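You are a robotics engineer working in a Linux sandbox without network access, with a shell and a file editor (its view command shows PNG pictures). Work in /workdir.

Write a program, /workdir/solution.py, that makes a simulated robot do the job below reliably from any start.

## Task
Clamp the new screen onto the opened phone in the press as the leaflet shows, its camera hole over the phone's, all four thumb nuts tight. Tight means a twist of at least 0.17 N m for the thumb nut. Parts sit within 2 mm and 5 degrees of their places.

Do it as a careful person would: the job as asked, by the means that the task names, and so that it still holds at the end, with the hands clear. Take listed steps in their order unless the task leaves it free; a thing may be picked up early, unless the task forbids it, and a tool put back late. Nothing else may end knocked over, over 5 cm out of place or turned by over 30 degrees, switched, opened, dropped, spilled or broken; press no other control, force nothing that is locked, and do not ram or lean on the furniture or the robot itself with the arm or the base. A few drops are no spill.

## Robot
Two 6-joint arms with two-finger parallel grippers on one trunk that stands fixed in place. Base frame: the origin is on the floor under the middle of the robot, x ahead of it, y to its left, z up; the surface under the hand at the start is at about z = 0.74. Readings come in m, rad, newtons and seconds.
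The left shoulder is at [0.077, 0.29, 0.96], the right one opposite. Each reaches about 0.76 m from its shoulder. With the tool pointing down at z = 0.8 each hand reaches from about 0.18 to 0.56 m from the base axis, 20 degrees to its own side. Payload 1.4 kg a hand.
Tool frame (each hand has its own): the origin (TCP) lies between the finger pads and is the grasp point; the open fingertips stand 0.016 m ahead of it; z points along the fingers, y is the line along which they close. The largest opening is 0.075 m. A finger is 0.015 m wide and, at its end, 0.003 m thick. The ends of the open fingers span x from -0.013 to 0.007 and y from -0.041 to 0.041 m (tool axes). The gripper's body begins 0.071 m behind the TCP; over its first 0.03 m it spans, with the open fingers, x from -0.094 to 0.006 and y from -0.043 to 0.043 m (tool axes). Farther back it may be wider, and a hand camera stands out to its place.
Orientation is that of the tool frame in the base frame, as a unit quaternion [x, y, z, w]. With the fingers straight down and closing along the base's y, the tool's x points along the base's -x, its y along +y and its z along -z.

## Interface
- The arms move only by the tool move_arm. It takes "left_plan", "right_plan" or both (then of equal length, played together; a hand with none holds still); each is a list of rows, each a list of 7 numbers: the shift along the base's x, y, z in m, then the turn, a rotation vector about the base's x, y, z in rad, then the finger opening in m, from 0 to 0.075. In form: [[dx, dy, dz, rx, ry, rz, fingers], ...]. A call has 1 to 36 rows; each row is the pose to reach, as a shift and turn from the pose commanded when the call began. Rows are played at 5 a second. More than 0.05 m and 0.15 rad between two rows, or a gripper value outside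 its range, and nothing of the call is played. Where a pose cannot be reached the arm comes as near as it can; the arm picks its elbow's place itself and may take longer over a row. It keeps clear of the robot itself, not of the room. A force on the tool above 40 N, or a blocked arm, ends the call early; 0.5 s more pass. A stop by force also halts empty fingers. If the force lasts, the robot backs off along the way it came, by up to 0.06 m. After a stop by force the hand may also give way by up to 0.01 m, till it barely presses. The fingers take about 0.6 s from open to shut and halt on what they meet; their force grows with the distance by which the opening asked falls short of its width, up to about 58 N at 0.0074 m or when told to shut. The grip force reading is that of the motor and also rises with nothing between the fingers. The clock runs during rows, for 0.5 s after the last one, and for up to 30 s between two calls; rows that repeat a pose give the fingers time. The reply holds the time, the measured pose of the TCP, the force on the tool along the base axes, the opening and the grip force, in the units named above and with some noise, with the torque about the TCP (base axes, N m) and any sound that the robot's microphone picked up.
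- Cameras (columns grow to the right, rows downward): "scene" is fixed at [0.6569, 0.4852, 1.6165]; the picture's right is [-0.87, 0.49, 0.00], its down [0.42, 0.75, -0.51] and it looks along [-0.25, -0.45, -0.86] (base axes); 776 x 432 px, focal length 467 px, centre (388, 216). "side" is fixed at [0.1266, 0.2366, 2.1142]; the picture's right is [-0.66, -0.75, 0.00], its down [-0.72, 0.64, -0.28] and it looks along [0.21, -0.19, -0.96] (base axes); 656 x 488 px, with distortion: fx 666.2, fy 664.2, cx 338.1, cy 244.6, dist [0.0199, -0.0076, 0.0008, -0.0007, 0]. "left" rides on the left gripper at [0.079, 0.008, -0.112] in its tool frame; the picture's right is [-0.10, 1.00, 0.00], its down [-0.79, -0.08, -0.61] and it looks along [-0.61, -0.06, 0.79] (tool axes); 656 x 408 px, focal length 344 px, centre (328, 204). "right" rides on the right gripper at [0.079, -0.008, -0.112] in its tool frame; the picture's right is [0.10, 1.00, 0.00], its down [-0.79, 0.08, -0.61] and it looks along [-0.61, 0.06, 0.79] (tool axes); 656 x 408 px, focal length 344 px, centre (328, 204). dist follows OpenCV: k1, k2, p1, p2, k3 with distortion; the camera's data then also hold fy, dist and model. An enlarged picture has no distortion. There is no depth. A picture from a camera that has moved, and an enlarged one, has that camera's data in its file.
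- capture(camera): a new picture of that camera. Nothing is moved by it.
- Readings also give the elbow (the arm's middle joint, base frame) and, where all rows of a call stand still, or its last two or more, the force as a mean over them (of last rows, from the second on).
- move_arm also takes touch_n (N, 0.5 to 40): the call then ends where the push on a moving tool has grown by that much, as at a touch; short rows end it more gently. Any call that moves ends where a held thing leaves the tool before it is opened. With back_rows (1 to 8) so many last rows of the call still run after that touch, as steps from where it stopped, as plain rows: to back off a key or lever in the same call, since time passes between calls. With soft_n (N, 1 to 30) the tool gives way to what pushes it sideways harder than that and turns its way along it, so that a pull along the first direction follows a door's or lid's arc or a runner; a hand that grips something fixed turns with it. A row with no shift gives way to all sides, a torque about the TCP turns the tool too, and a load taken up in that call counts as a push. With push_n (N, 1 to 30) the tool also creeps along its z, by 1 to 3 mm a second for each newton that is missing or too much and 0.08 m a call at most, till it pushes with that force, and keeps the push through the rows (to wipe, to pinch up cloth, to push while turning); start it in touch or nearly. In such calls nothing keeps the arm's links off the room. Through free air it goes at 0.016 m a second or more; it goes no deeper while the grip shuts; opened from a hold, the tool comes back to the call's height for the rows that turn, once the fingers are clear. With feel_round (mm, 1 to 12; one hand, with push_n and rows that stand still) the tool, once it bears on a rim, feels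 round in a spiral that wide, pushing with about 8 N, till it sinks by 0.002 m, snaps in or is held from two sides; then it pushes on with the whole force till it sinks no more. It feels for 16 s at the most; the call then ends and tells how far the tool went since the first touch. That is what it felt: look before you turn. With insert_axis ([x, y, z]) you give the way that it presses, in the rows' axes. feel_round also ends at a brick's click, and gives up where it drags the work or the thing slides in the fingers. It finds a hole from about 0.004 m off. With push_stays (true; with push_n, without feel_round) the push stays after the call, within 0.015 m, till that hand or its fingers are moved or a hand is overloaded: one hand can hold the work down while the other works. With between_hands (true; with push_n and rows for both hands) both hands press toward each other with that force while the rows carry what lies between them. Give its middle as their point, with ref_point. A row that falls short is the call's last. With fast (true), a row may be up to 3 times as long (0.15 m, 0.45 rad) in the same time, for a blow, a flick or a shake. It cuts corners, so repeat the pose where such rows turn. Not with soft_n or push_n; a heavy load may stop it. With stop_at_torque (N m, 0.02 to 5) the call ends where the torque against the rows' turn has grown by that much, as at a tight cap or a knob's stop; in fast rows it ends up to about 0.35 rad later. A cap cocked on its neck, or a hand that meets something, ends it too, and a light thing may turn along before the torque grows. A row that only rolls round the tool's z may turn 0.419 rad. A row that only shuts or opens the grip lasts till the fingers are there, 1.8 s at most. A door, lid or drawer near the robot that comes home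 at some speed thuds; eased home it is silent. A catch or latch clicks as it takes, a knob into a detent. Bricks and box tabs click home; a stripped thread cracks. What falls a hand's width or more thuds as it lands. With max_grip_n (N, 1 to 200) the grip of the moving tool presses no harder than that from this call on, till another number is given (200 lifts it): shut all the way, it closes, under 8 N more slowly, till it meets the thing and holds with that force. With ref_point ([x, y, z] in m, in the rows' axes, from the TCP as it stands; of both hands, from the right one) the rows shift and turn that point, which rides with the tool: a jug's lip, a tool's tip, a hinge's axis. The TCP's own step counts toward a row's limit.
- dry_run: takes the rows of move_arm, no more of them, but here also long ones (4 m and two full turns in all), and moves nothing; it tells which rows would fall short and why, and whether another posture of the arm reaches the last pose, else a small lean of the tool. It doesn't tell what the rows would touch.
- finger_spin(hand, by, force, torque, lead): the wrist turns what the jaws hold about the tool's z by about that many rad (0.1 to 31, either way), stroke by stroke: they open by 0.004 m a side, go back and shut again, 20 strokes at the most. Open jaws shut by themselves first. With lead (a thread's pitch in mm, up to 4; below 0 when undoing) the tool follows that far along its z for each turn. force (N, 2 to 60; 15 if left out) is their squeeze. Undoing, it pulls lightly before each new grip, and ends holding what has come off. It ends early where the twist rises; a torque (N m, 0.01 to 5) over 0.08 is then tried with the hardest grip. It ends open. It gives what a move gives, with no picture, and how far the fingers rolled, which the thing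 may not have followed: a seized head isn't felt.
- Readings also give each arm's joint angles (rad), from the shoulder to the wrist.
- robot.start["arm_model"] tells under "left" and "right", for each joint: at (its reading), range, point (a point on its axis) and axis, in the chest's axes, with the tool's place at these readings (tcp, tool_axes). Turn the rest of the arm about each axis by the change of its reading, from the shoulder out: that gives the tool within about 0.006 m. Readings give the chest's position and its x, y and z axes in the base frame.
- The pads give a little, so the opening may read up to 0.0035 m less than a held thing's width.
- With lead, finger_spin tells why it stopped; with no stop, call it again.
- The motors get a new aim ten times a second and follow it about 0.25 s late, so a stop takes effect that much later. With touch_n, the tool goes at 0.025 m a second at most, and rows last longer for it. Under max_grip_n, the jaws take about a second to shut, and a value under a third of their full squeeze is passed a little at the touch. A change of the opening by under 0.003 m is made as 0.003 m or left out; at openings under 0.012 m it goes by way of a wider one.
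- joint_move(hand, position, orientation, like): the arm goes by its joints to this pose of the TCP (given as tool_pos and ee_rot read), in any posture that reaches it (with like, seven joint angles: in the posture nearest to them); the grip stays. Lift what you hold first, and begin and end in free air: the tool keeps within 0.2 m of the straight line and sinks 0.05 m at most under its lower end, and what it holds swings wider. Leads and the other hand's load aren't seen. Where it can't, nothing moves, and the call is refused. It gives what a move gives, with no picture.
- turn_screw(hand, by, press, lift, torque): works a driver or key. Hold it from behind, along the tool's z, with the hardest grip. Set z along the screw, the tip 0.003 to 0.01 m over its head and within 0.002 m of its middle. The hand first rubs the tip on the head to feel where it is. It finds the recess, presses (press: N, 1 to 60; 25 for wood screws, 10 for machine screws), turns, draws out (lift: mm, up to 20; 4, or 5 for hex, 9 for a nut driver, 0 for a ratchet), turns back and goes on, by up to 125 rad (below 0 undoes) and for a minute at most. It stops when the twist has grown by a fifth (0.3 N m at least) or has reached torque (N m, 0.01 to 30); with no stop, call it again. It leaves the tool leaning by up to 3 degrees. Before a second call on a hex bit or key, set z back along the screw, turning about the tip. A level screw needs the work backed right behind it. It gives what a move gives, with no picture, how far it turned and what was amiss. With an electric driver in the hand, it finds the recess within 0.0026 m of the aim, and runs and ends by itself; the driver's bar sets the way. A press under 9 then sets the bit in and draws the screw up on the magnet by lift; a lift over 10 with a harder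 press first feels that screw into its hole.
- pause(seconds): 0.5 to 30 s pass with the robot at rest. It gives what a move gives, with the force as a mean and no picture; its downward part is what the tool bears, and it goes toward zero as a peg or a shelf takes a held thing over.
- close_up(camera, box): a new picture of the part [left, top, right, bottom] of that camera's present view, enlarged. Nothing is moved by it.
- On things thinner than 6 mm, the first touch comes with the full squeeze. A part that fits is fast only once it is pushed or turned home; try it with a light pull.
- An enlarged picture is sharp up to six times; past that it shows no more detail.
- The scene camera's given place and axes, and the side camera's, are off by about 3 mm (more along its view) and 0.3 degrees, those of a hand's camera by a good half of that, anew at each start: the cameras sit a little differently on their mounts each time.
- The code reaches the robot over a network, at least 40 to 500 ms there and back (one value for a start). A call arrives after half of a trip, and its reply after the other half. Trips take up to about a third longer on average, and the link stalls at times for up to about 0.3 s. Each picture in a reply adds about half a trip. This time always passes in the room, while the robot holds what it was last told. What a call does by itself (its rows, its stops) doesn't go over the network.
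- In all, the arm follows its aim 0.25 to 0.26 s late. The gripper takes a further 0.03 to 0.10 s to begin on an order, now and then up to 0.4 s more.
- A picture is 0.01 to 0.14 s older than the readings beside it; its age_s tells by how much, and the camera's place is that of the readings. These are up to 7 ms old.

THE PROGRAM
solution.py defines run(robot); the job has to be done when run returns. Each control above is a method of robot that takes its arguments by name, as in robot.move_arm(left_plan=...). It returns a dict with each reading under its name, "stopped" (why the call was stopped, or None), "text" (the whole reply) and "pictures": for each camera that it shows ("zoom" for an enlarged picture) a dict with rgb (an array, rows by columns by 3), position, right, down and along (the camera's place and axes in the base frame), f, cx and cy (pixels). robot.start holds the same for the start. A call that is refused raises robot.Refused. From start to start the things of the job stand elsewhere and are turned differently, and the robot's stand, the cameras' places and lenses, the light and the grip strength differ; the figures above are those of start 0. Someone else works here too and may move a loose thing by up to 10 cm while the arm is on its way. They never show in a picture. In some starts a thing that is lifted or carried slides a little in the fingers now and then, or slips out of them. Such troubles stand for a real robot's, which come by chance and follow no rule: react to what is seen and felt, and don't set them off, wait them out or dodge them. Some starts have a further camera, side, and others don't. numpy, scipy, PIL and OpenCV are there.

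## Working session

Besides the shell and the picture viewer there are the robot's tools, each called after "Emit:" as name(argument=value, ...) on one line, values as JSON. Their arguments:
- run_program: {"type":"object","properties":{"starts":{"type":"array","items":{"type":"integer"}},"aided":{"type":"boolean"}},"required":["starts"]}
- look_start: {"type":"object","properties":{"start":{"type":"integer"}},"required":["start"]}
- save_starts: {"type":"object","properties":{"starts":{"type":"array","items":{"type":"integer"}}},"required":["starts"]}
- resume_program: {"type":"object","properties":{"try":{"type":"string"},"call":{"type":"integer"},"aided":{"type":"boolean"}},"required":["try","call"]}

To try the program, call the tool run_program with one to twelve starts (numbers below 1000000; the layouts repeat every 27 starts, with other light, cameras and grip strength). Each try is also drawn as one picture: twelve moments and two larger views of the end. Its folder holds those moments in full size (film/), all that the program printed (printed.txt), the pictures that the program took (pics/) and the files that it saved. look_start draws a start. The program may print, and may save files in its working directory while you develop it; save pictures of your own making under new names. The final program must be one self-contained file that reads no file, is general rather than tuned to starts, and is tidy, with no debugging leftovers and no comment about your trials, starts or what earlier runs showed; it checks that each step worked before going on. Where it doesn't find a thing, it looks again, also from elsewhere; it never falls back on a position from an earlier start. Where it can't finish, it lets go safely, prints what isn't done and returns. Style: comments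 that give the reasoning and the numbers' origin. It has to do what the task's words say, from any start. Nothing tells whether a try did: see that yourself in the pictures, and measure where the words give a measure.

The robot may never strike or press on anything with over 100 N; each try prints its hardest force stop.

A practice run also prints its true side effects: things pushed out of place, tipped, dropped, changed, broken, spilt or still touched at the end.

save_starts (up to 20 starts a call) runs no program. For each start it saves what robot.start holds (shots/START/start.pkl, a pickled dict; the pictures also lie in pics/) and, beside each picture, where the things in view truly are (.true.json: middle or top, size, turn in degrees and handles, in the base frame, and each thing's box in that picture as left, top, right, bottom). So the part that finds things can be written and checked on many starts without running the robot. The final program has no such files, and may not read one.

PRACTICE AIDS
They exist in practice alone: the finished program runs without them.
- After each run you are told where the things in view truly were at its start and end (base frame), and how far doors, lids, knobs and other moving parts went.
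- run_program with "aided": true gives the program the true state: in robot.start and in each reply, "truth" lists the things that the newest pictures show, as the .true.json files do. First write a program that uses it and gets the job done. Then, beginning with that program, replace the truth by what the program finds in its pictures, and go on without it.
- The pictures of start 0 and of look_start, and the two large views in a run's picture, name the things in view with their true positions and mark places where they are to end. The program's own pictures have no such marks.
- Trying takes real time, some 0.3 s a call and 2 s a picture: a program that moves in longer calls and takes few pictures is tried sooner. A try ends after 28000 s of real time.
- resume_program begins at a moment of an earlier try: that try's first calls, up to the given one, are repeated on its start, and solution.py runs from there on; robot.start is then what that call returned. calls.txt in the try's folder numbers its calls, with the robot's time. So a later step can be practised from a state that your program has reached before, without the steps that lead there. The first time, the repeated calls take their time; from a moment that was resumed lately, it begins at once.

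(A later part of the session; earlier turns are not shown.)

```bash
cd /workdir && cat src/d_*.py src/e_*.py
```

```text
# ----------------------------------------------------------------------------------------------------- arms

# The links as robot.start["arm_model"] gives them.  The joints are counted here as: swing about the vertical,
# upper arm from the vertical, elbow, wrist pitch, wrist yaw, roll.
SHOULDER, SHOULDER_AHEAD = np.array([.06, .30, 0]), .02      # from the chest; the right one is mirrored
UPPER_ARM, FOREARM, FOREARM_BEND, WRIST = .264, np.hypot(.245, .06), np.arctan2(.06, .245), .074
HAND = np.array([.044, 0, .1663])                            # from the wrist's yaw axis to the TCP, tool axes
DOWN = np.diag([-1., 1, -1])                                 # fingers straight down, closing along y
# The joints' ranges.  The elbow is straight at 0.24 rad, but near there a millimetre of reach takes a large turn.
LOWEST = np.array([-1.5, -1.5, .50, -1.53, -1.53, -2.05])
HIGHEST = np.array([1.5, 2.0, 3.0, 1.53, 1.53, 2.05])
# A link stays behind its motor by the gear's play, and the motor behind its aim because of friction.  These are
# the lags that slow moves to and fro show in the readings and in the hand's pictures, in rad.
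PLAY = np.array([2.6, 1, 0, 0, .9, .5]) * 1e-3
LAG = np.array([4.7, 17.5, 8, 5.7, 7.5, 8]) * 1e-3 + PLAY
STIFFNESS = np.array([80, 80, 80, 10, 10, 10])               # N m per rad: a newton bends the arm by 3 to 6 mm
# Frequencies of waves from which any error can be built that changes smoothly over about 0.7 rad of the joints.
WAVES = np.random.default_rng(0).normal(size=(6, 24)) / .7
SIGHT = turn([0, -34 * DEG, 0])                              # tool axes turned so that z runs from the camera to the TCP
WIDE_OPEN = 75 * MM
FINGERTIP, HALF_TIP = 15 * MM, 6 * MM                        # the tip's flat end: how far ahead, half its width


def leaning(yaw, lean):
    """Tool axes with the fingers leaning from straight down toward the heading `yaw`."""
    return turn([0, 0, yaw]) @ turn([0, -lean, 0]) @ DOWN


def fingers(opening, cue=None):
    """The two fingers, each as its tip and its root, as measured in the hand cameras' pictures."""
    # Cross-sections: z, then x of the front and back edge, then the thickness at the front and back edge.
    sections = [(14.8, -5.7, 5.9, 2.2, 2.8), (-10, -25.6, 5.3, 3, 7.7), (-60, -66, 11, 6, 28)]
    return [Solid([(x, side * (opening / MM / 2 + y), z) for z, front, back, thin, thick in sections[k:k + 2]
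                   for x, y in [(front, 0), (front, thin), (back, 0), (back, thick)]], cue=None if k else cue)
            for side in (1, -1) for k in (0, 1)]


GRIPPER_BODY = [slab(106, 128, -100, -58, at=(-41, 0))]
HAND_CAMERA = [slab(32, 42, -136, -104, at=(85, 0))]
FINGER_SKIN, BODY_SKIN = skin(fingers(2 * MM), 4 * MM), skin(GRIPPER_BODY + HAND_CAMERA, 9 * MM)


def hand_skin(opening):
    """Points all over the hand, in the tool's frame."""
    return np.vstack([FINGER_SKIN + np.sign(FINGER_SKIN) * [0, opening / 2 - MM, 0], BODY_SKIN])


class Arm:
    """One arm.  Poses that it is given are true ones; it learns from its camera how they differ from its readings."""

    def __init__(self, robot, hand):
        self.robot, self.hand, self.side = robot, hand, 1 if hand == 'left' else -1
        self.base = np.array(robot.start['chest position']) + SHOULDER * [1, self.side, 1]
        self.motors, self.slack = None, np.zeros(6)
        self.note(robot.start)
        self.aim, self.opening, self.told_opening = self.read, WIDE_OPEN, WIDE_OPEN
        self.sag, self.yielding = np.zeros(6), np.zeros(6)
        self.given_lens = self.lens = self.read.inv() @ given_pose(robot.start['pictures'][hand])
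        count = self.causes(self.read).shape[1]
        self.belief, self.doubt, self.latest = np.zeros(count), np.eye(count), np.zeros(6)
        self.load = self.grip = None        # the thing in the fingers, and its pose in the tool's frame

    def note(self, reply):
        """Takes in the readings; the pose is corrected for the play, which follows from how the motors moved."""
        told = Pose(reply[self.hand + '_tool_pos'], Rotation.from_quat(reply[self.hand + '_ee_rot']).as_matrix())
        before, self.motors = self.motors, self.joints(told)
        if before is not None:
            self.slack = np.clip(self.slack + before - self.motors, -PLAY, PLAY)
        self.read = told.moved(self.pose_at(self.motors + self.slack).minus(self.pose_at(self.motors)))
        self.width = reply[self.hand + '_gripper_width']
        self.force, self.torque = np.array(reply[self.hand + '_ft_force']), np.array(reply[self.hand + '_ft_torque'])

    # Kinematics, in terms of the readings.

    def joints(self, pose):
        """The joint angles for a tool pose or an array of them; what is too far off is drawn toward the shoulder."""
        x, y, z = np.moveaxis(pose.p - pose.R @ HAND - self.base, -1, 0)
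        swing, axes = np.arctan2(y, x), pose.R @ DOWN
        ahead = np.cos(swing) * axes[..., 0, 2] + np.sin(swing) * axes[..., 1, 2]
        across = np.cos(swing)[..., None] * axes[..., 1, :] - np.sin(swing)[..., None] * axes[..., 0, :]
        pitch = np.arctan2(ahead, axes[..., 2, 2])
        r, h = np.hypot(x, y) - SHOULDER_AHEAD + WRIST * np.sin(pitch), z + WRIST * np.cos(pitch)
        bend = np.arccos(np.clip((r * r + h * h - UPPER_ARM ** 2 - FOREARM ** 2) / (2 * UPPER_ARM * FOREARM), -1, .985))
        upper = np.arctan2(r, h) - np.arctan2(FOREARM * np.sin(bend), UPPER_ARM + FOREARM * np.cos(bend))
        return np.stack([swing, upper, bend + FOREARM_BEND, pitch + np.pi - upper - bend - FOREARM_BEND,
                         -np.arcsin(np.clip(across[..., 2], -1, 1)), np.arctan2(across[..., 0], across[..., 1])], -1)

    def pose_at(self, joints):
        swing, upper, elbow, wrist, yaw, roll = joints
        fore, pitch = upper + elbow - FOREARM_BEND, upper + elbow + wrist - np.pi
        r = SHOULDER_AHEAD + UPPER_ARM * np.sin(upper) + FOREARM * np.sin(fore) - WRIST * np.sin(pitch)
        h = UPPER_ARM * np.cos(upper) + FOREARM * np.cos(fore) - WRIST * np.cos(pitch)
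        R = turn([0, 0, swing]) @ turn([0, pitch, 0]) @ turn([yaw, 0, 0]) @ turn([0, 0, roll]) @ DOWN
        return Pose(self.base + [r * np.cos(swing), r * np.sin(swing), h] + R @ HAND, R)

    def strain(self, read):
        """How ill a pose suits fine work: near 0 with a bent elbow, 3 at the limit of reach, infinite beyond."""
        joints = self.joints(read)
        slack = np.minimum(joints - LOWEST, HIGHEST - joints).min(-1)
        return np.where(slack > 0, 2 * np.exp((LOWEST[2] - joints[..., 2]) / .25) + 2.5 * np.exp(-slack / .08), np.inf)

    # The difference between the true pose and the reading, learnt with a Kalman filter.

    def causes(self, read):
        """How unknowns of size one make up that difference at a reading.

        One part is fixed in the room (it includes the scene camera's error, up to 20 mm on the table), one turns
        with the tool, and one changes with the posture.  Together they are "some mm and 2 to 6 degrees"."""
        phases = self.joints(read) @ WAVES
        posture = np.r_[np.cos(phases), np.sin(phases)] / np.sqrt(len(phases))
        return np.hstack([spread(np.array([9, 9, 4]), 1.5), spread(3, 1.8, read.R), np.kron(posture, spread(3.5, 1))])

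    def learn(self, true, covariance):
        """Takes in a sighting of the true pose.  What it leaves unexplained (play, load) holds till the next long move."""
        causes, error = self.causes(self.read), true.minus(self.read)
        noise = 4 * covariance + spread(1.2, .3) ** 2
        gain = np.linalg.solve(causes @ self.doubt @ causes.T + noise, causes @ self.doubt).T
        self.belief = self.belief + gain @ (error - causes @ self.belief)
        self.doubt = self.doubt - gain @ causes @ self.doubt
        self.latest = error - causes @ self.belief

    @property
    def pose(self):
        return self.read.moved(self.causes(self.read) @ self.belief + self.latest)

    def reading_for(self, pose):
        read = pose
        for _ in range(2):
            read = pose.moved(-self.causes(read) @ self.belief - self.latest)
        return read

    # Motion.

    def play(self, aims, **options):
        """Plays aims (in terms of the readings) as rows, in as many calls as that takes.

        Returns False where the torque asked for in the options has ended it."""
        steps = [self.aim] * 2 * (self.opening != self.told_opening)      # rows that stand still wait for the fingers
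        self.told_opening, speed = self.opening, 3 if options.get('fast') else 1
        for before, aim in zip([self.aim] + aims, aims):
            change = aim.minus(before) / speed
            count = int(max(np.linalg.norm(change[:3]) / .049, np.linalg.norm(change[3:]) / .147)) + 1
            steps += [before.moved(change * speed * (k + 1) / count) for k in range(count)]
        for k in range(0, len(steps), 36):
            rows = [[*map(float, aim.minus(self.aim)), float(self.opening)] for aim in steps[k:k + 36]]
            reply = self.robot.move_arm(**{self.hand + '_plan': rows}, **options)
            self.note(reply)
            self.aim = steps[k + len(rows) - 1]
            if reply['stopped']:
                self.aim = self.read            # after a stop the robot holds the pose that it got to
                if 'stop_at_torque' in options and 'torque' in reply['stopped']:
                    return False
                raise Trouble(f'the {self.hand} arm stopped: {reply["stopped"]}')
            if 'out of reach' in reply['text']:
                # The robot has chosen some pose nearby.  The next rows count from that, so it is given a known one.
                self.aim = self.pose_at(self.joints(self.read) + self.sag)
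                self.note(self.robot.joint_move(hand=self.hand, position=self.aim.p.tolist(),
                                                orientation=Rotation.from_matrix(self.aim.R).as_quat().tolist(),
                                                like=list(reply[self.hand + '_joint angles'])))
        return True

    def slopes(self, joints):
        """How the tool's pose changes with each joint."""
        pose = self.pose_at(joints)
        return np.array([self.pose_at(joints + nudge).minus(pose) / 1e-5 for nudge in 1e-5 * np.eye(6)])

    def steer(self, targets, push=None, learning=.4, **options):
        """Takes the joints through the targets, with each aim ahead of its target by the joint's lag.

        For a `push` (a force at the TCP) the aims go farther, by as much as the joints will yield to it.
        In free air, what remains of a joint's miss is sag, and `learning` of it is made up for from then on."""
        before = self.yielding * (push is not None)
        self.yielding = np.zeros(6) if push is None else self.slopes(targets[-1])[:, :3] @ push / STIFFNESS
        path = np.array([self.joints(self.read)] + targets) + np.linspace(before, self.yielding, len(targets) + 1)
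        ways = np.tanh(np.diff(path, axis=0) / .0015)
        aims = np.clip(path[1:] + LAG * ways + self.sag, LOWEST - [0, 0, .2, 0, 0, 0], HIGHEST)
        whole = self.play([self.pose_at(joints) for joints in aims], **options)
        if push is None:
            miss, stuck = targets[-1] - self.joints(self.read), LAG * (1 - abs(ways[-1]))
            self.sag = np.clip(self.sag + learning * (miss - np.clip(miss, -stuck, stuck)), -.06, .06)
        return whole

    def line(self, start, end, step):
        """Poses from `start` to `end`, about `step` apart at the most and closer near the ends.

        They go round the shoulder, and heading and tilt change separately, so that a held part stays level."""
        def parts(pose):
            x, y, z = pose.p - self.base
            swing, heading = np.arctan2(y, x), np.arctan2(-pose.R[0, 1], pose.R[1, 1])
            tilt = unturn(turn([0, 0, -heading]) @ pose.R @ DOWN)
            return np.r_[swing, np.hypot(x, y), z, wrap(heading - swing), tilt]

        def whole(swing, radius, z, heading, *tilt):
            return Pose(self.base + [radius * np.cos(swing), radius * np.sin(swing), z],
                        turn([0, 0, swing + heading]) @ turn(tilt) @ DOWN)

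        first, change = parts(start), parts(end) - parts(start)
        # A turn counts as the way of a point 0.2 m from its axis.
        count = int(1.3 * max(np.linalg.norm(end.p - start.p), .2 * np.linalg.norm(change[3:])) / step) + 1
        shares = np.arange(1, count + 1) / count
        return [whole(*first + change * share) for share in shares - np.sin(2 * np.pi * shares) / 18]

    def move(self, *poses, step=.03, push=None, **options):
        reads = [self.read] + [self.reading_for(pose) for pose in poses]
        return self.steer([np.clip(self.joints(read), LOWEST - .1, HIGHEST) for start, end in zip(reads, reads[1:])
                           for read in self.line(start, end, step)], push, **options)

    def settle(self, pose, within, rise=.7):
        """Corrects the pose till the reading is `within` that distance; an error in height counts `rise` times.

        Each correction scatters by up to a millimetre, so this is repeated till one is good enough."""
        goal, weights, sag = self.reading_for(pose), np.array([1, 1, rise, .06, .06, .1]), self.sag
        for _ in range(8):
            miss, joints = weights * goal.minus(self.read), self.joints(self.read)
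            if np.linalg.norm(miss) < within:
                break
            # Small corrections go to the wrist: the swing has play, and shoulder and elbow stick most.
            slopes, reluctance = weights * self.slopes(joints), np.diag([.04, .06, .06, .02, .01, .01]) ** 2
            self.steer([joints + np.linalg.solve(slopes @ slopes.T + reluctance, slopes @ miss)], learning=.6)
        self.sag = sag + .3 * (self.sag - sag)          # most of what was made up for here was scatter

    def touch_down(self, pose):
        """Lowers the tool to a pose where it meets something, and presses lightly.  True if it got there."""
        self.move(pose, step=.004, push=np.zeros(3))
        for force in (1.5, 3):
            self.move(pose, push=np.array([0, 0, -force]))
            if self.pose.p[2] < pose.p[2] + 1 * MM:
                break
        return self.pose.p[2] < pose.p[2] + 2 * MM

    def jiggle(self, pose):
        """Presses lightly down while pushing and twisting to all sides, for a part that hangs on an edge."""
        for k in range(6):
            aside = np.array([np.cos(2.5 * k), np.sin(2.5 * k)])
            self.move(pose.moved(np.r_[MM * aside, 0, 0, 0, (-1) ** k * DEG]), push=np.r_[1.2 * aside, -1.5])

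    def wait(self):
        """Lets the hand come to rest: after a quick move it swings for another 0.3 s."""
        self.note(self.robot.pause(seconds=.5))

    def set_fingers(self, opening, force=None):
        self.opening = min(opening, WIDE_OPEN)
        self.play([self.aim], **({'max_grip_n': force} if force else {}))

    @property
    def rest(self):
        """The arm folded away to its own side, where it hides nothing from a camera above the table."""
        heading = self.side * 45 * DEG
        return Pose([*self.base[:2] + .19 * np.array([np.cos(heading), np.sin(heading)]), TABLE + .16], leaning(heading, 0))

# ------------------------------------------------------------------------------------------------ the bench

# The turn after which each thing looks the same (0: any turn).
PERIOD = {'bed': np.pi, 'pad': np.pi, 'plate': np.pi, 'phone': 2 * np.pi, 'screen': 2 * np.pi, 'nut': 0,
          'parts tray': np.pi, 'phone tray': np.pi}
COUNTS = {'bed': 1, 'parts tray': 1, 'phone tray': 1, 'screen': 1, 'phone': 1, 'pad': 1, 'plate': 1, 'nut': 4}
WORK_AREA = (.20, -.55), (.74, .55)       # the part of the table that the arms can work on
# The share of its outline that has to show for a thing to count as found anywhere, and as seen where it is
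# expected.  A thing in full view gives 0.85 to 0.98; the best match in clutter gives up to 0.8.
FOUND, SEEN = .80, .60


class Thing(Body):
    def __init__(self, kind, pose):
        super().__init__(MODELS[kind], pose)
        self.kind, self.seat = kind, pose if kind == 'bed' else None      # the seat is its pose once it is in the press
        self.low = np.min([solid.low for solid in self.solids], 0)
        self.high = np.max([solid.high for solid in self.solids], 0)

    def loosen(self, shift, angle):
        """Lets fit() move the thing that far (mm, degrees) on its support."""
        if self.kind == 'bed':              # all else is measured from it
            return self.expect(self.pose)
        if self.seat:                       # guides and studs hold it there, but a nut goes down as it is turned
            rise = shift if self.kind == 'nut' else .2
            return self.expect(self.seat, spread(np.array([.4, .4, rise]), np.array([.1, .1, .2])))
        # Trays and nuts stand flat; the flat parts may lie on an edge or on each other.
        rise, tilt = (.3, .1) if self.kind in ('nut', 'parts tray', 'phone tray') else (.7 * shift, angle)
        yaw = .01 if self.kind == 'nut' else angle
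        self.expect(self.pose, spread(np.array([shift, shift, rise]), np.array([tilt, tilt, yaw])))


class Bench:
    """What is known of the things on the table, and the ways of looking at them."""

    def __init__(self, robot):
        self.robot, self.things = robot, []
        self.arms = [Arm(robot, 'left'), Arm(robot, 'right')]
        self.scene_camera = Body([], given_pose(robot.start['pictures']['scene']))

    def all(self, kind):
        return [thing for thing in self.things if thing.kind == kind]

    def seated(self, kind):
        return [thing for thing in self.all(kind) if thing.seat]

    def loose(self, kind):
        for thing in self.all(kind):
            if not thing.seat:
                return thing
        raise Trouble(f'no camera shows a loose {kind}')

    def resting(self):
        return [thing for thing in self.things if all(thing is not arm.load for arm in self.arms)]

    @property
    def bed(self):
        if not self.all('bed'):
            raise Trouble('no camera shows the press')
        return self.all('bed')[0]

    def zoom(self, view, points, margin, most):
        """A new picture of the part of a view that holds the points, enlarged `most` times at the most."""
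        pixels = np.clip(view.project(points)[0], 0, view.size)
        half = view.size / 2 * np.clip(((np.ptp(pixels, axis=0) + 2 * margin) / view.size).max(), 1 / most, 1)
        middle = np.clip((pixels.min(0) + pixels.max(0)) / 2, half, view.size - half)
        box = [float(edge) for edge in (*(middle - half), *(middle + half))]
        return View(self.robot.close_up(camera=view.name, box=box)['pictures']['zoom'], view.mount, view.lens)

    # Finding things anywhere on the table.

    def scene_view(self):
        return View(self.robot.capture(camera='scene')['pictures']['scene'], self.scene_camera, name='scene')

    def hand_view(self, arm):
        picture = self.robot.capture(camera=arm.hand)['pictures'][arm.hand]
        return View(picture, Body([], arm.pose), arm.lens, arm.hand)

    def enlarge(self, view, kind, pose):
        """A new, enlarged picture of where a thing may lie."""
        radius = max(solid.radius for solid in MODELS[kind]) + .02
        ring = pose.p + radius * np.array([[np.cos(a), np.sin(a), 0] for a in np.arange(8) * np.pi / 4])
        return self.zoom(view, np.vstack([ring, ring + [0, 0, .03]]), 0, 6 if view.name == 'scene' else 2)

    def floor(self, eye, point):
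        """The height at which the line of sight through a point meets the mat, a tray's floor or the press."""
        ray = np.array([point - eye])
        hits = [solid.entry(thing.pose.inv()(eye), ray @ thing.pose.R)[0] for thing in self.things for solid in thing.solids
                if (thing.seat or 'tray' in thing.kind) and solid.hard and min((solid.high - solid.low)[:2]) > .055]
        return max(TABLE, eye[2] + ray[0, 2] * min(hits, default=np.inf))

    def judge(self, view, kind, guess, propped=False):
        """Fits a thing that seems to be at `guess`; returns the fit's merit (0 to 2), and the thing.

        It is taken to lie flat, or else to be `propped` on something, as the screen is on the phone."""
        eye, sight = view.pose.p, guess.p - view.pose.p
        z = TABLE if kind == 'bed' or 'tray' in kind else self.floor(eye, guess.p) + 8 * MM * propped
        thing = Thing(kind, Pose(eye + sight * (z - eye[2]) / sight[2], guess.R))
        rise, tilt = (7, 5) if propped else (1.5, 1) if kind in LEVELS else (.2, .1)
        thing.expect(thing.pose, spread(np.array([4, 4, rise]), np.array([tilt, tilt, .01 if kind == 'nut' else 3])))
        pixel = np.linalg.norm(sight) / view.f
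        others = [other for other in self.resting() if 'tray' not in other.kind]
        seek(view, thing, [thing], others, min(pixel / (1.2 * MM), 1), 120 if propped else 60)
        outline = fit(view, [thing], others, (3, 1.5))
        thing.presence = presence(outline, [thing], outline.whole / 3 * (kind != 'plate'))
        # With more freedom a fit is always a little better.
        return thing.presence + support(outline, [thing]) - .08 * propped, thing

    def find(self, view, kind):
        """Searches a view for the missing things of a kind, and checks each guess in an enlarged picture."""
        def wanted(point):
            sight = (point - view.pose.p) / np.linalg.norm(point - view.pose.p)
            return kind in self.missing() and all(np.linalg.norm(np.cross(sight, thing.pose.p - point)) > .02
                                                  for thing in self.all(kind))

        z = TABLE + {'screen': 11, 'bed': 0, 'parts tray': 0, 'phone tray': 0}.get(kind, 4) * MM
        turns = (0, np.pi) if PERIOD[kind] > np.pi else (0, np.pi / 2) if kind == 'parts tray' else (0,)
        lies = (True,) if kind == 'screen' else (False, True) if kind in LEVELS else (False,)
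        doubtful = []
        for guess in sweep(view, MODELS[kind], *WORK_AREA, z, PERIOD[kind], COUNTS[kind] + 3):
            if wanted(guess.p):
                near = self.enlarge(view, kind, guess)
                merit, thing = max((self.judge(near, kind, guess @ flat(0, 0, 0, yaw), propped)
                                    for yaw in turns for propped in lies), key=lambda result: result[0])
                if merit > 1.5 and thing.presence > FOUND + .05:
                    self.admit(near, thing)
                elif thing.presence > FOUND:
                    doubtful.append((merit, near, thing))
        for _, near, thing in sorted(doubtful, key=lambda entry: -entry[0]):
            if wanted(thing.pose.p):
                self.admit(near, thing)

    def admit(self, view, thing):
        if thing.kind == 'bed':
            # A camera's place is least certain along its view; the bed's size in the picture corrects that.
            view.mount.expect(view.mount.pose, spread(np.array([.01, .01, 6]), .001, view.pose.R))
            fit(view, [thing], self.resting(), (3, 1.5))
            view.mount.doubt = None
            # Both of the bed's ends look alike; the leaflet has the camera holes at the far one.
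            thing = Thing('bed', flat(*thing.pose.p[:2], TABLE, wrap(thing.pose.yaw, np.pi)))
        self.things.append(thing)

    def follow_bed(self, view):
        """The bed stands loose too: if it has been pushed, what is in it has gone along."""
        old = self.bed
        self.things.remove(old)
        self.find(view, 'bed')
        self.things += [old] * ('bed' in self.missing())
        for thing in self.things:
            if thing.seat and thing is not self.bed:
                thing.pose = thing.seat = self.bed.pose @ old.pose.inv() @ thing.seat

    def missing(self):
        return [kind for kind, count in COUNTS.items() if len(self.all(kind)) < count]

    def survey(self, view):
        for kind in self.missing():
            self.find(view, kind)

    def is_seated(self, view, thing):
        """Whether a view shows a part where it belongs in the press."""
        thing.loosen(1.5, .7)
        others = [other for other in self.things if other is not thing]
        return presence(fit(self.enlarge(view, thing.kind, thing.seat), [thing], others), [thing]) > FOUND

    # Seeing where a hand is.

    def calibrate(self, arm):
        """Measures where the hand's camera sits, which is told only to 2 mm, from the fingertips in its picture."""
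        picture = self.robot.close_up(camera=arm.hand, box=[164, 90, 492, 294])['pictures']['zoom']
        camera = Body([], arm.given_lens, spread(2.5, .15))
        view, tips = View(picture, camera), Body(fingers(WIDE_OPEN, 'dark'), Pose())
        seek(view, camera, [tips], draws=60)
        if support(fit(view, [tips], (), (3, 1.5, 1.5), 2), [tips]) > .4:
            arm.lens = camera.pose

    def look(self, arm, target=None, focus=(), wide=1):
        """Takes a picture from the hand and fits the held part, the hand itself and the things around it.

        The picture is enlarged on the things in `focus`.  The target is sought over a wider range than the
        others, and everything `wide` times as far as usual.  Returns the things that show."""
        arm.wait()
        if arm.load:
            arm.load.pose = arm.pose @ arm.grip
        if focus:
            whole = View(self.robot.start['pictures'][arm.hand], Body([], arm.pose), arm.lens, arm.hand)
            view = self.zoom(whole, np.vstack([thing.pose(solid.points) for thing in focus for solid in thing.solids]), 45, 2)
        else:
            view = self.hand_view(arm)
        hand, scale = view.mount, 200 / view.f          # searches run on pictures shrunk to a focal length of 200 px
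        hiding, shown = [Rider(fingers(arm.width) + GRIPPER_BODY, hand)], []
        if arm.load:
            # The fingers fix the part sideways; it can slide between them and pivot about their line.  They hide
            # a nut's width, which alone would tell its distance, so that stays as it was grasped.
            slide = np.array([2.5 * wide, .6, .1 if arm.load.kind == 'nut' else 2.5 * wide])
            arm.load.expect(hand.pose @ arm.grip, spread(slide, np.array([1, 3, 1]) * wide, hand.pose.R @ SIGHT))
            seek(view, arm.load, [arm.load], hiding, scale, 100 * wide)
            if presence(fit(view, [arm.load], hiding, (3, 1.5, 1.5)), [arm.load]) > SEEN:
                arm.grip, shown = hand.pose.inv() @ arm.load.pose, [arm.load]
            hiding.append(Rider(arm.load.solids, hand, arm.grip))
        things = [thing for thing in self.resting() if np.linalg.norm(thing.pose.p - hand.pose.p) < .40]
        if things:
            causes = arm.causes(arm.read)
            doubt = wide * np.linalg.cholesky(causes @ arm.doubt @ causes.T + spread(1.5, .4) ** 2)
            hand.expect(hand.pose, doubt)
            for thing in things:
                thing.loosen(1.5, .7)
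            seek(view, hand, things, hiding, scale, 200 * wide)
            if target:
                hand.doubt = None
                target.loosen(4 * wide, 2.5 * wide)
                seek(view, target, [target], hiding + [thing for thing in things if thing is not target], scale, 100 * wide)
                hand.doubt = doubt
            outline = fit(view, things, hiding, (4, 2, 1.5))
            if support(outline, things) > .35:          # one thing alone may fit by chance, but not all together
                arm.learn(hand.pose, hand.covariance)
                shown += [thing for thing in things if presence(outline, [thing]) > SEEN]
        for thing in things:
            if thing not in shown:
                thing.pose = thing.prior
        if arm.load:
            arm.load.pose = arm.pose @ arm.grip
        return shown
```

```bash
cd /workdir && cat src/f_*.py src/g_*.py
```

```text
# -------------------------------------------------------------------------------------------------- planning

def grasp_pose(lean, along, tip):
    """The tool over a part: its fingertips `along` from the middle, their lowest corner `tip` above the underside."""
    return Pose([along - 10 * MM * np.sin(lean), 0, tip + FINGERTIP * np.cos(lean) + HALF_TIP * abs(np.sin(lean))],
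                leaning(0, lean))


class Hold:
    """How a kind of part is taken by its sides (sizes in mm, force in N).

    The press is too far off for fingers that point straight down, so they lean, and keep that lean while they
    hold the part.  Each grasp has a cost, since a strong lean gives a poor view and an end gives a poor hold."""

    def __init__(self, kind, width, height, tip, shifts, force):
        self.width, self.height, self.tip, self.force = width * MM, height * MM, tip * MM, force
        self.skin = skin([solid for solid in MODELS[kind] if solid.hard], 6 * MM)
        self.turns = [flat(0, 0, 0, yaw) for yaw in np.arange(0, 2 * np.pi - 1e-6, PERIOD[kind] or 15 * DEG)]
        choices = [(flip, lean, along) for flip in ((0, np.pi) if len(self.turns) == 1 else (0,))
                   for lean in range(0, 50, 4) for along in shifts]
        self.grasps = [flat(0, 0, 0, flip) @ grasp_pose(lean * DEG, along * MM, tip * MM) for flip, lean, along in choices]
        self.costs = np.array([(lean / 36) ** 4 + (along / 43) ** 2 for _, lean, along in choices])


SHIFTS = (-36, -24, -12, 0, 12, 24)
HOLDS = {'pad': Hold('pad', 59.6, 8, 0, SHIFTS, 25),
         'phone': Hold('phone', 59, 9, 0, SHIFTS, 30),
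         'screen': Hold('screen', 59.9, 3, 0, SHIFTS, 30),
         'plate': Hold('plate', 13.7, 36, 18, (-12, 0), 40),
         'nut': Hold('nut', 23.6, 15, 2.5, (0,), 25)}
ROOMS = {2 * MM: 2.5, 5 * MM: .7, 8 * MM: .2, 12 * MM: 0}      # free space beside the fingers, and its cost
REGRASP = 1.5                                                  # the cost of setting a part down on the way


def gap(points, things, limit=15 * MM):
    """How near the points come to the things, if nearer than `limit`."""
    least = limit
    for thing in things:
        local = thing.pose.inv()(points)
        local = local[((local > thing.low - limit) & (local < thing.high + limit)).all(1)]
        for solid in thing.solids if len(local) else ():
            near = local[((local > solid.low - least) & (local < solid.high + least)).all(1)]
            if solid.hard and len(near):
                least = min(least, solid.distance(near).min())
    return least


def room_at(tool, hold, others):
    """The free space beside each finger; none if the hand is in the way of something.

    The fingertips are meant to end on what the part lies on, so they are tried a little higher; and 3 mm farther
    ahead and back, since the camera judges that direction worst."""
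    tool, free = tool.raised(2 * MM), 0
    if tool(BODY_SKIN)[:, 2].min() > TABLE + RIM + 5 * MM:
        ahead = np.cross(tool.R[:, 1], [0, 0, 3 * MM])
        for room in ROOMS:
            points = tool(hand_skin(hold.width + 2 * room))
            if gap(np.vstack([points + ahead, points - ahead]), [other for other in others if 'tray' not in other.kind], MM) <= 0:
                break
            free = room
    return free


class Stop:
    """The best way for an arm to take or leave a part at `pose` with a grasp; alike turns of the part are tried."""

    def __init__(self, arm, hold, grasp, pose, others):
        self.cost = np.inf
        options = [(max(arm.strain(arm.reading_for((pose @ alike @ grasp).raised(lift))) for lift in (0, .03)), alike)
                   for alike in hold.turns]
        for strain, alike in sorted(options, key=lambda option: option[0]):
            if strain < self.cost:
                room = room_at(pose @ alike @ grasp, hold, others)
                if room and strain + ROOMS[room] < self.cost:
                    self.cost, self.alike, self.pose = strain + ROOMS[room], alike, pose @ alike
                    self.opening = hold.width + room        # half of the room inside the fingers, half outside


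def mat_spots(bench, kind):
    """Poses on the free mat, which lies 0.13 to 0.38 m before the bed."""
    return [flat(bench.bed.pose.p[0] - back, y, TABLE, yaw) for back in (.20, .24, .28)
            for y in np.arange(-.30, .31, .06) for yaw in np.arange(0, PERIOD[kind] or 1e-6, 20 * DEG)]


def plan_relief(bench, arm):
    """The Stop on the mat at which an arm can best get rid of what it holds."""
    hold, others = HOLDS[arm.load.kind], bench.resting()
    stops = [Stop(arm, hold, arm.grip.inv(), spot, others) for spot in mat_spots(bench, arm.load.kind)
             if gap(spot(hold.skin), others, .03) > .025]
    stops = [stop for stop in stops if stop.cost < np.inf]
    if not stops:
        raise Trouble(f'there is no room to put the {arm.load.kind} down')
    return min(stops, key=lambda stop: stop.cost + 2 * np.linalg.norm(stop.pose.p - arm.pose.p))


def plan(bench, thing, goal, aside=False):
    """The first move of the cheapest way to bring a thing to `goal`: the arm, the grasp, and its two Stops.

    Where no arm can do it in one move, or the thing has to go `aside` first, the way leads over the mat."""
    hold, others = HOLDS[thing.kind], [other for other in bench.things if other is not thing]
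    ways = [(arm, grasp) for arm in bench.arms for grasp in hold.grasps]
    starts = [Stop(arm, hold, grasp, thing.pose, others) for arm, grasp in ways]
    ends = [Stop(arm, hold, grasp, goal, others) for arm, grasp in ways]
    own = np.tile(hold.costs, 2)
    start, end = (np.array([stop.cost for stop in stops]) for stops in (starts, ends))
    spots = mat_spots(bench, thing.kind)
    lying = [[spot @ alike for alike in hold.turns] for spot in spots]
    p, R = np.array([[pose.p for pose in row] for row in lying]), np.array([[pose.R for pose in row] for row in lying])
    strains = np.array([arm.strain(Pose(p + R @ grasp.p, R @ grasp.R)).min(1) for arm, grasp in ways])
    strains[strains > 1] = np.inf           # there the readings' error is not yet known
    detour = np.array([np.linalg.norm(spot.p - thing.pose.p) + np.linalg.norm(spot.p - goal.p) for spot in spots])
    while True:
        # What it costs to finish from each spot: first in one move, then in one or two.
        rest = (strains + (own + end)[:, None]).min(0) + REGRASP + detour
        rest = np.minimum(rest, (strains + (own + (strains + rest).min(1))[:, None]).min(0) + REGRASP + detour)
        totals = np.c_[strains + rest, end + (np.inf if aside else 0)] + (own + start)[:, None]
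        way, spot = np.unravel_index(totals.argmin(), totals.shape)
        if totals[way, spot] == np.inf:
            raise Trouble(f'no arm can bring the {thing.kind} to its place')
        arm, grasp = ways[way]
        if spot == len(spots):
            return arm, grasp, starts[way], ends[way], True
        stop = Stop(arm, hold, grasp, spots[spot], others)
        if stop.cost < np.inf and gap(stop.pose(hold.skin), others, .03) > .025:
            return arm, grasp, starts[way], stop, False
        strains[:, spot] = np.inf


STROKE_OPENING = 37 * MM                    # between two strokes the fingers clear a nut by 6.5 mm a side
HEADINGS = np.arange(176, -177, -8) * DEG   # clockwise, as seen from above


def plan_strokes(bench, nut, longest):
    """The arm, grasp and first and last heading for a stroke that turns a nut on its stud, up to `longest` degrees."""
    others, points, strokes = [other for other in bench.things if other is not nut], hand_skin(STROKE_OPENING), []
    for arm in bench.arms:
        for lean in range(0, 50, 4):
            grasp, run = grasp_pose(lean * DEG, 0, 3.5 * MM), []
            for heading in HEADINGS:
                tool = flat(*nut.seat.p[:2], TABLE + NUT_DOWN, heading) @ grasp
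                strain = max(arm.strain(arm.reading_for(tool.raised(lift))) for lift in (0, .03))
                if strain < 1.5 and gap(tool(points), others, 3 * MM) > 2.5 * MM:
                    run = run[-(longest // 8):] + [(heading, strain)]
                    headings, strains = np.array(run).T
                    strokes.append((len(run) - 2 * (lean / 36) ** 4 - strains.max(), arm, grasp, headings[0], heading))
                else:
                    run = []
    if not any(first - last > 20 * DEG for *_, first, last in strokes):
        raise Trouble('no arm can turn a nut')
    return max(strokes, key=lambda stroke: stroke[0])[1:]


# -------------------------------------------------------------------------------------------------- handling

NO_PUSH = np.zeros(3)


class Handler(Bench):
    """Takes parts and puts them down."""

    def __init__(self, robot):
        super().__init__(robot)
        self.handled = None                 # the thing that is being worked on

    def travel(self, arm, goal):
        """Goes up, across and down to `goal`, no higher than needed: a part that slips out should not fall far."""
        points, start, things = hand_skin(arm.opening), arm.pose, self.resting()
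        if arm.load:
            points = np.vstack([points, arm.grip(HOLDS[arm.load.kind].skin)])
        for z in TABLE + np.arange(.02, .2, .012):
            up, over = (pose.raised(max(z - pose.p[2], 0)) for pose in (start, goal))
            if all(pose(points)[:, 2].min() > TABLE + 15 * MM and gap(pose(points), things) > 14 * MM
                   for pose in [up] + arm.line(up, over, .015)):
                break
        if up.p[2] > start.p[2]:
            arm.move(up, step=.012)
        if np.linalg.norm(goal.p - start.p) > .1:
            arm.latest = np.zeros(6)
        arm.move(over)
        if over.p[2] > goal.p[2]:
            arm.move(goal, step=.012)

    def park(self, arm):
        if np.linalg.norm(arm.pose.p - arm.rest.p) > .05:
            self.travel(arm, arm.rest)

    def take_turn(self, arm):
        for other in self.arms:
            if other is not arm:
                self.park(other)

    def see(self, arm, thing, zoom=True):
        """Looks from the hand, and makes sure that the thing and the held part show about where they are expected."""
        wanted = [thing] + [arm.load] * bool(arm.load)
        target = thing if thing.kind == 'nut' or not thing.seat else None
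        for focus, wide in [(wanted if zoom else (), 1), ((), 2)]:
            shown = self.look(arm, target, focus, wide)
            shown += [self.bed] * any(part.seat for part in shown)
            lost = [part.kind for part in wanted if part not in shown]
            if not lost:
                return
        raise Trouble(f'the {arm.hand} camera does not show the {lost[0]} where it was')

    def vantage(self, tool):
        """Back along the fingers from a tool pose: safe even if the hand is 20 mm off, and with a wide view."""
        pose = tool @ Pose([.015, 0, -.11])
        return pose.raised(max(TABLE + .12 - pose.p[2], 0))

    def pick(self, arm, thing, grasp, stop):
        hold = HOLDS[thing.kind]
        self.handled, thing.pose = thing, stop.pose
        self.take_turn(arm)
        arm.opening = min(stop.opening, WIDE_OPEN)
        self.travel(arm, self.vantage(thing.pose @ grasp))
        self.see(arm, thing, zoom=False)
        self.travel(arm, (thing.pose @ grasp).raised(hold.height - hold.tip + .02))
        self.see(arm, thing)
        for _ in range(3):
            arm.move((thing.pose @ grasp).raised(hold.height - hold.tip + 4 * MM), step=.006)
            arm.settle((thing.pose @ grasp).raised(hold.height - hold.tip + 4 * MM), 1.2 * MM, rise=.4)
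            self.see(arm, thing)
            miss = np.linalg.norm(arm.pose.minus(thing.pose @ grasp) * [.5, 1, 0, .03, .03, .03])
            if miss < 1.5 * MM:
                break
        log('  over', d6(arm.pose.minus(thing.pose @ grasp)))  #dev
        if miss > 4 * MM:
            raise Trouble(f'the {arm.hand} hand does not get over the {thing.kind}')
        tool = thing.pose @ grasp
        if hold.tip:
            arm.move(tool, step=.004)
            arm.settle(tool, 1.2 * MM, rise=1)
        else:
            trays = self.all('parts tray') + self.all('phone tray')
            if any(gap(tool.raised(3 * MM)(hand_skin(arm.opening + more * MM)), trays) <= 0 for more in (-6, 0, 6)):
                # A tray's rim is under a finger: the fingers go down to it, then closer to the part, then on.
                arm.move(tool.raised(max(TABLE + RIM - 1.5 * MM - thing.pose.p[2], 0)), step=.004, push=NO_PUSH)
                arm.set_fingers(hold.width + 2 * MM)
            arm.touch_down(tool)
        arm.set_fingers(0, hold.force)
        log('  closed', mm([arm.width]), d6(arm.pose.minus(tool)), arm.force)  #dev
        if not -4.5 * MM < arm.width - hold.width < 1.5 * MM:
            raise Trouble(f'the fingers did not close on the {thing.kind}')
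        arm.load, arm.grip = thing, grasp.inv()
        if thing.kind == 'pad':             # it is squeezed narrower, and would else seem farther from the camera
            thing.solids = pad(arm.width / MM + .5)
        arm.move(arm.pose.raised(.02), step=.005)
        if thing not in self.look(arm, focus=[thing]) and thing not in self.look(arm, wide=2):
            raise Trouble(f'the {thing.kind} does not show in the fingers')
        log('  grip', d6(arm.grip.inv().minus(grasp)))  #dev

    def release(self, arm, opening):
        thing = arm.load
        thing.pose = arm.pose @ arm.grip
        arm.set_fingers(opening)
        arm.load, thing.solids = None, MODELS[thing.kind]
        arm.move(arm.pose.raised(.025), step=.006)

    def put_down(self, arm, stop):
        thing = arm.load
        self.travel(arm, stop.pose.raised(.02) @ arm.grip.inv())
        self.look(arm)
        arm.touch_down(stop.pose @ arm.grip.inv())
        self.release(arm, stop.opening)
        thing.pose = flat(*thing.pose.p[:2], TABLE, thing.pose.yaw)

    def hover(self, arm, pose, within):
        """Brings the held part to a pose over the press, by sight."""
        for _ in range(3):
            arm.move(pose @ arm.grip.inv(), step=.006)
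            arm.settle(pose @ arm.grip.inv(), within)
            self.see(arm, self.bed)
            miss = np.linalg.norm(arm.load.pose.minus(pose) * [1, 1, .7, .03, .06, .06])
            if miss < 1.3 * within:
                break
        log('  hover', d6(arm.load.pose.minus(pose)))  #dev
        if miss > 4 * MM:
            raise Trouble(f'the {arm.hand} arm does not get the {arm.load.kind} over its place')

    def slide_in(self, arm, goal):
        """Lays a flat part between the guides, which leave it less room than the arm can hit.

        So it goes in with one corner first and is slid against the guides, which then line it up."""
        side, level = arm.side, goal.p[2] - TABLE
        corner = self.bed.pose @ Pose([-63 * MM, side * 30 * MM, level])

        def tilted(ahead, inward, height, pitch, roll):
            shift = np.array([ahead * MM, -side * inward * MM, GUIDE_TOP - level + height * MM])
            return corner @ Pose(shift, turn([-side * roll * DEG, -pitch * DEG, 0])) @ corner.inv() @ goal

        deep, pitch, roll, down = (-2.8, 3, 6, -1.5) if arm.load.kind == 'screen' else (-7, 5, 10, 0)
        self.travel(arm, tilted(9, 5, 32, pitch, roll) @ arm.grip.inv())
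        self.see(arm, self.bed)
        self.hover(arm, tilted(9, 5, 4, pitch, roll), 1.3 * MM)
        for way, push in [((3, 5, deep, pitch, roll), (0, 0, 0)),
                          ((0, 5, deep, pitch, roll), (-1.5, 0, down)),
                          ((0, 4, deep, 0, roll), (-1.2, 0, down)),
                          ((0, 0, deep, 0, roll), (-.6, 1.5, down)),
                          ((0, 0, deep, 0, 0), (-.4, 1.2, down))]:
            arm.move(tilted(*way) @ arm.grip.inv(), step=.005, push=np.array(push) * [1, side, 1])
            self.see(arm, self.bed)
        return goal

    def thread_on(self, arm, goal):
        """Sets the plate or a nut on the studs, and returns where it seems to belong.

        The hand's camera looks nearly level, and may misjudge the studs' distance by 4 mm.  So the part is rubbed
        lightly to and fro on their tops, along the line of sight, till it sinks."""
        part = arm.load
        top = goal.raised(TABLE + STUD_TOP - goal.p[2] - (4 * MM if part.kind == 'plate' else 0))
        self.travel(arm, top.raised(.02) @ arm.grip.inv())
        self.see(arm, self.bed)
        sight = (top.p - (arm.pose @ arm.lens).p) * [1, 1, 0]
        for rub in [(0, 2, 4), (-4, -2, 0, 2), (4, 2, 0, -2, -4)]:
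            poses = [Pose(top.p + along * MM * sight / np.linalg.norm(sight), top.R) for along in rub]
            self.hover(arm, poses[0].raised(3 * MM), .8 * MM)
            for pose in poses:
                arm.move(pose.raised(-1.5 * MM) @ arm.grip.inv(), step=.0015, push=np.array([0, 0, -.7]))
                log('  rub', d6((arm.pose @ arm.grip).minus(top)), arm.force)  #dev
                if (arm.pose @ arm.grip).p[2] < top.p[2] - 2.7 * MM:
                    return Pose([*(arm.pose @ arm.grip).p[:2], goal.p[2]], goal.R)
            arm.move(arm.pose.raised(6 * MM), step=.003)
        return goal

    def insert(self, arm, stop):
        """Puts the held part into the press, and lets go only when it is seen to be down all round."""
        thing = arm.load
        # How far off and how high (mm) the camera may make it seem; stuck on a stud's step the plate is 5 mm high.
        play, height = {'nut': (6.5, 1.5), 'plate': (3.5, 3.5)}.get(thing.kind, (3, 1.6))
        for _ in range(3):
            if thing.kind in ('nut', 'plate'):
                tool = self.thread_on(arm, stop.pose) @ arm.grip.inv()
            else:
                tool = self.slide_in(arm, stop.pose) @ arm.grip.inv()
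            if not arm.touch_down(tool) or thing.kind == 'plate':
                arm.jiggle(tool)
                arm.touch_down(tool)
            self.see(arm, self.bed)
            miss = thing.pose.p - stop.pose.p
            corners = thing.pose(np.array(CORNERS) @ np.diag(thing.high)[:2])[:, 2] - stop.pose.p[2]
            log('  end', d6(thing.pose.minus(stop.pose)), mm(corners), arm.force, tr(thing.kind)[:1] if thing.kind != 'nut' else '')  #dev
            if np.linalg.norm(miss[:2]) < play * MM and (miss[2] if thing.kind in ('nut', 'plate') else corners.max()) < height * MM:
                break
        else:
            raise Trouble(f'the {thing.kind} does not go down in the press')
        self.release(arm, stop.opening)
        thing.pose = thing.seat = stop.pose
        self.see(arm, thing)
        log('  placed', d6(thing.pose.minus(stop.pose)))  #dev

    def bring(self, thing, goal, aside=False):
        """Brings a part to its place in the press, or for now `aside` to the mat."""
        for _ in range(4):
            arm, grasp, start, end, final = plan(self, thing, goal, aside)
            log('plan', thing.kind, describe((arm, grasp, start, end, final)))  #dev
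            self.pick(arm, thing, grasp, start)
            if final:
                return self.insert(arm, end)
            self.put_down(arm, end)
            if aside:
                return
        raise Trouble(f'no way to the press was found for the {thing.kind}')

    def let_go(self, arm):
        """After a mishap: frees the hand without dropping anything."""
        arm.wait()
        if arm.load and abs(arm.width - HOLDS[arm.load.kind].width) < 6 * MM:
            self.put_down(arm, plan_relief(self, arm))
        elif arm.opening == 0 and arm.width > 3 * MM:
            arm.set_fingers(arm.width + 12 * MM)
        arm.load = None
        if arm.pose.p[2] < TABLE + .09:
            arm.move(arm.pose.raised(.04), step=.008)


class Spanner:
    """A hand that turns a nut on its stud stroke by stroke.  It leans, so it goes round the nut as on a cone."""

    def __init__(self, handler, nut, longest):
        self.handler, self.nut, handler.handled = handler, nut, nut
        self.arm, self.grasp, self.first, self.last = plan_strokes(handler, nut, longest)
        self.heading, self.strokes = self.first, 0
        log('strokes', self.arm.hand, 'lean %.0f' % (np.arccos(-self.grasp.R[2, 2]) / DEG), dg([self.first, self.last]))  #dev
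        handler.take_turn(self.arm)
        self.arm.opening = STROKE_OPENING
        for heading in np.linspace(self.last, self.first, 3):       # the readings' error changes on the way
            handler.travel(self.arm, self.tool(heading).raised(.03))
            self.gauge()
        self.arm.move(self.tool(self.first), step=.006)

    def tool(self, heading):
        return flat(*self.nut.seat.p, heading) @ self.grasp

    def gauge(self):
        """Looks at the nut's height.  Counting turns is more exact, unless the nut has not followed the fingers."""
        self.handler.see(self.arm, self.nut)
        log('  gauge', mm(self.nut.pose.p - self.nut.seat.p), mm([self.nut.seat.p[2] - TABLE]), nut_yaw(self.nut))  #dev
        if abs(self.nut.pose.p[2] - self.nut.seat.p[2]) > .8 * MM:
            self.nut.seat = flat(*self.nut.seat.p[:2], TABLE + np.clip(self.nut.pose.p[2] - TABLE, NUT_DOWN, NUT_SET_ON))

    def swing(self, end, brisk, **options):
        """Goes round to the heading `end`, by 17 or 4 degrees a row; brisk rows start and end gently."""
        count = int(abs(end - self.heading) / (17 if brisk else 4) / DEG) + 1
        shares = np.linspace(0, 1, count + 1 + brisk)[1:]
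        shares -= brisk * np.sin(2 * np.pi * shares) / 12
        whole = self.arm.move(*[self.tool(self.heading + (end - self.heading) * share) for share in shares],
                              step=.15, fast=brisk, **options)
        self.heading = end + wrap((self.arm.pose @ self.grasp.inv()).yaw - end)
        return whole

    def grip(self, force):
        """Shuts the fingers on the nut.  Counting on the readings alone, they would drift off it in time."""
        arm = self.arm
        for attempt in range(4):
            if attempt or force > 30 or self.strokes % 6 == 0:
                self.gauge()
                arm.settle(self.tool(self.first), 2 * MM, rise=1)
            before = arm.pose  #dev
            arm.set_fingers(0, force)
            if -4.5 * MM < arm.width - HOLDS['nut'].width < 1.5 * MM:
                return
            log('  MISSED', mm([arm.width]), d6(before.minus(self.tool(self.first))), d6(arm.pose.minus(before)))  #dev
            arm.set_fingers(STROKE_OPENING)
        raise Trouble('the fingers do not close on a nut')

    def stroke(self, most, brisk, force, torque):
        """Grips the nut and turns by `most` at the most.  Returns how far, and whether the nut held against it."""
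        arm, nut = self.arm, self.nut
        if self.strokes:
            self.swing(self.first, True)
        self.grip(force)
        before = arm.pose.minus(self.tool(self.first))  #dev
        whole = self.swing(max(self.last, self.first - most), brisk, push=NO_PUSH, stop_at_torque=torque)
        angle, self.strokes = self.first - self.heading, self.strokes + 1
        if not brisk or not whole or self.strokes % 6 == 1: log('  stroke %.0f' % (angle / DEG), whole, d6(before), 'end', d6(arm.pose.minus(self.tool(self.heading))), mm([arm.width]), _robot[0][arm.hand + '_grip_force'], arm.force, arm.torque * 100, nut_yaw(nut))  #dev
        if arm.width < HOLDS['nut'].width - 4.5 * MM:
            raise Trouble('the fingers slipped off a nut')
        nut.seat = nut.seat.raised(max(-PITCH * angle / (2 * np.pi), TABLE + NUT_DOWN - nut.seat.p[2]))
        arm.opening = STROKE_OPENING
        return angle, not whole or arm.torque[2] > .75 * torque       # weak fingers slip before the stop is reached

    def leave(self):
        self.arm.move(self.arm.pose.raised(.025), step=.006)
        self.gauge()
```

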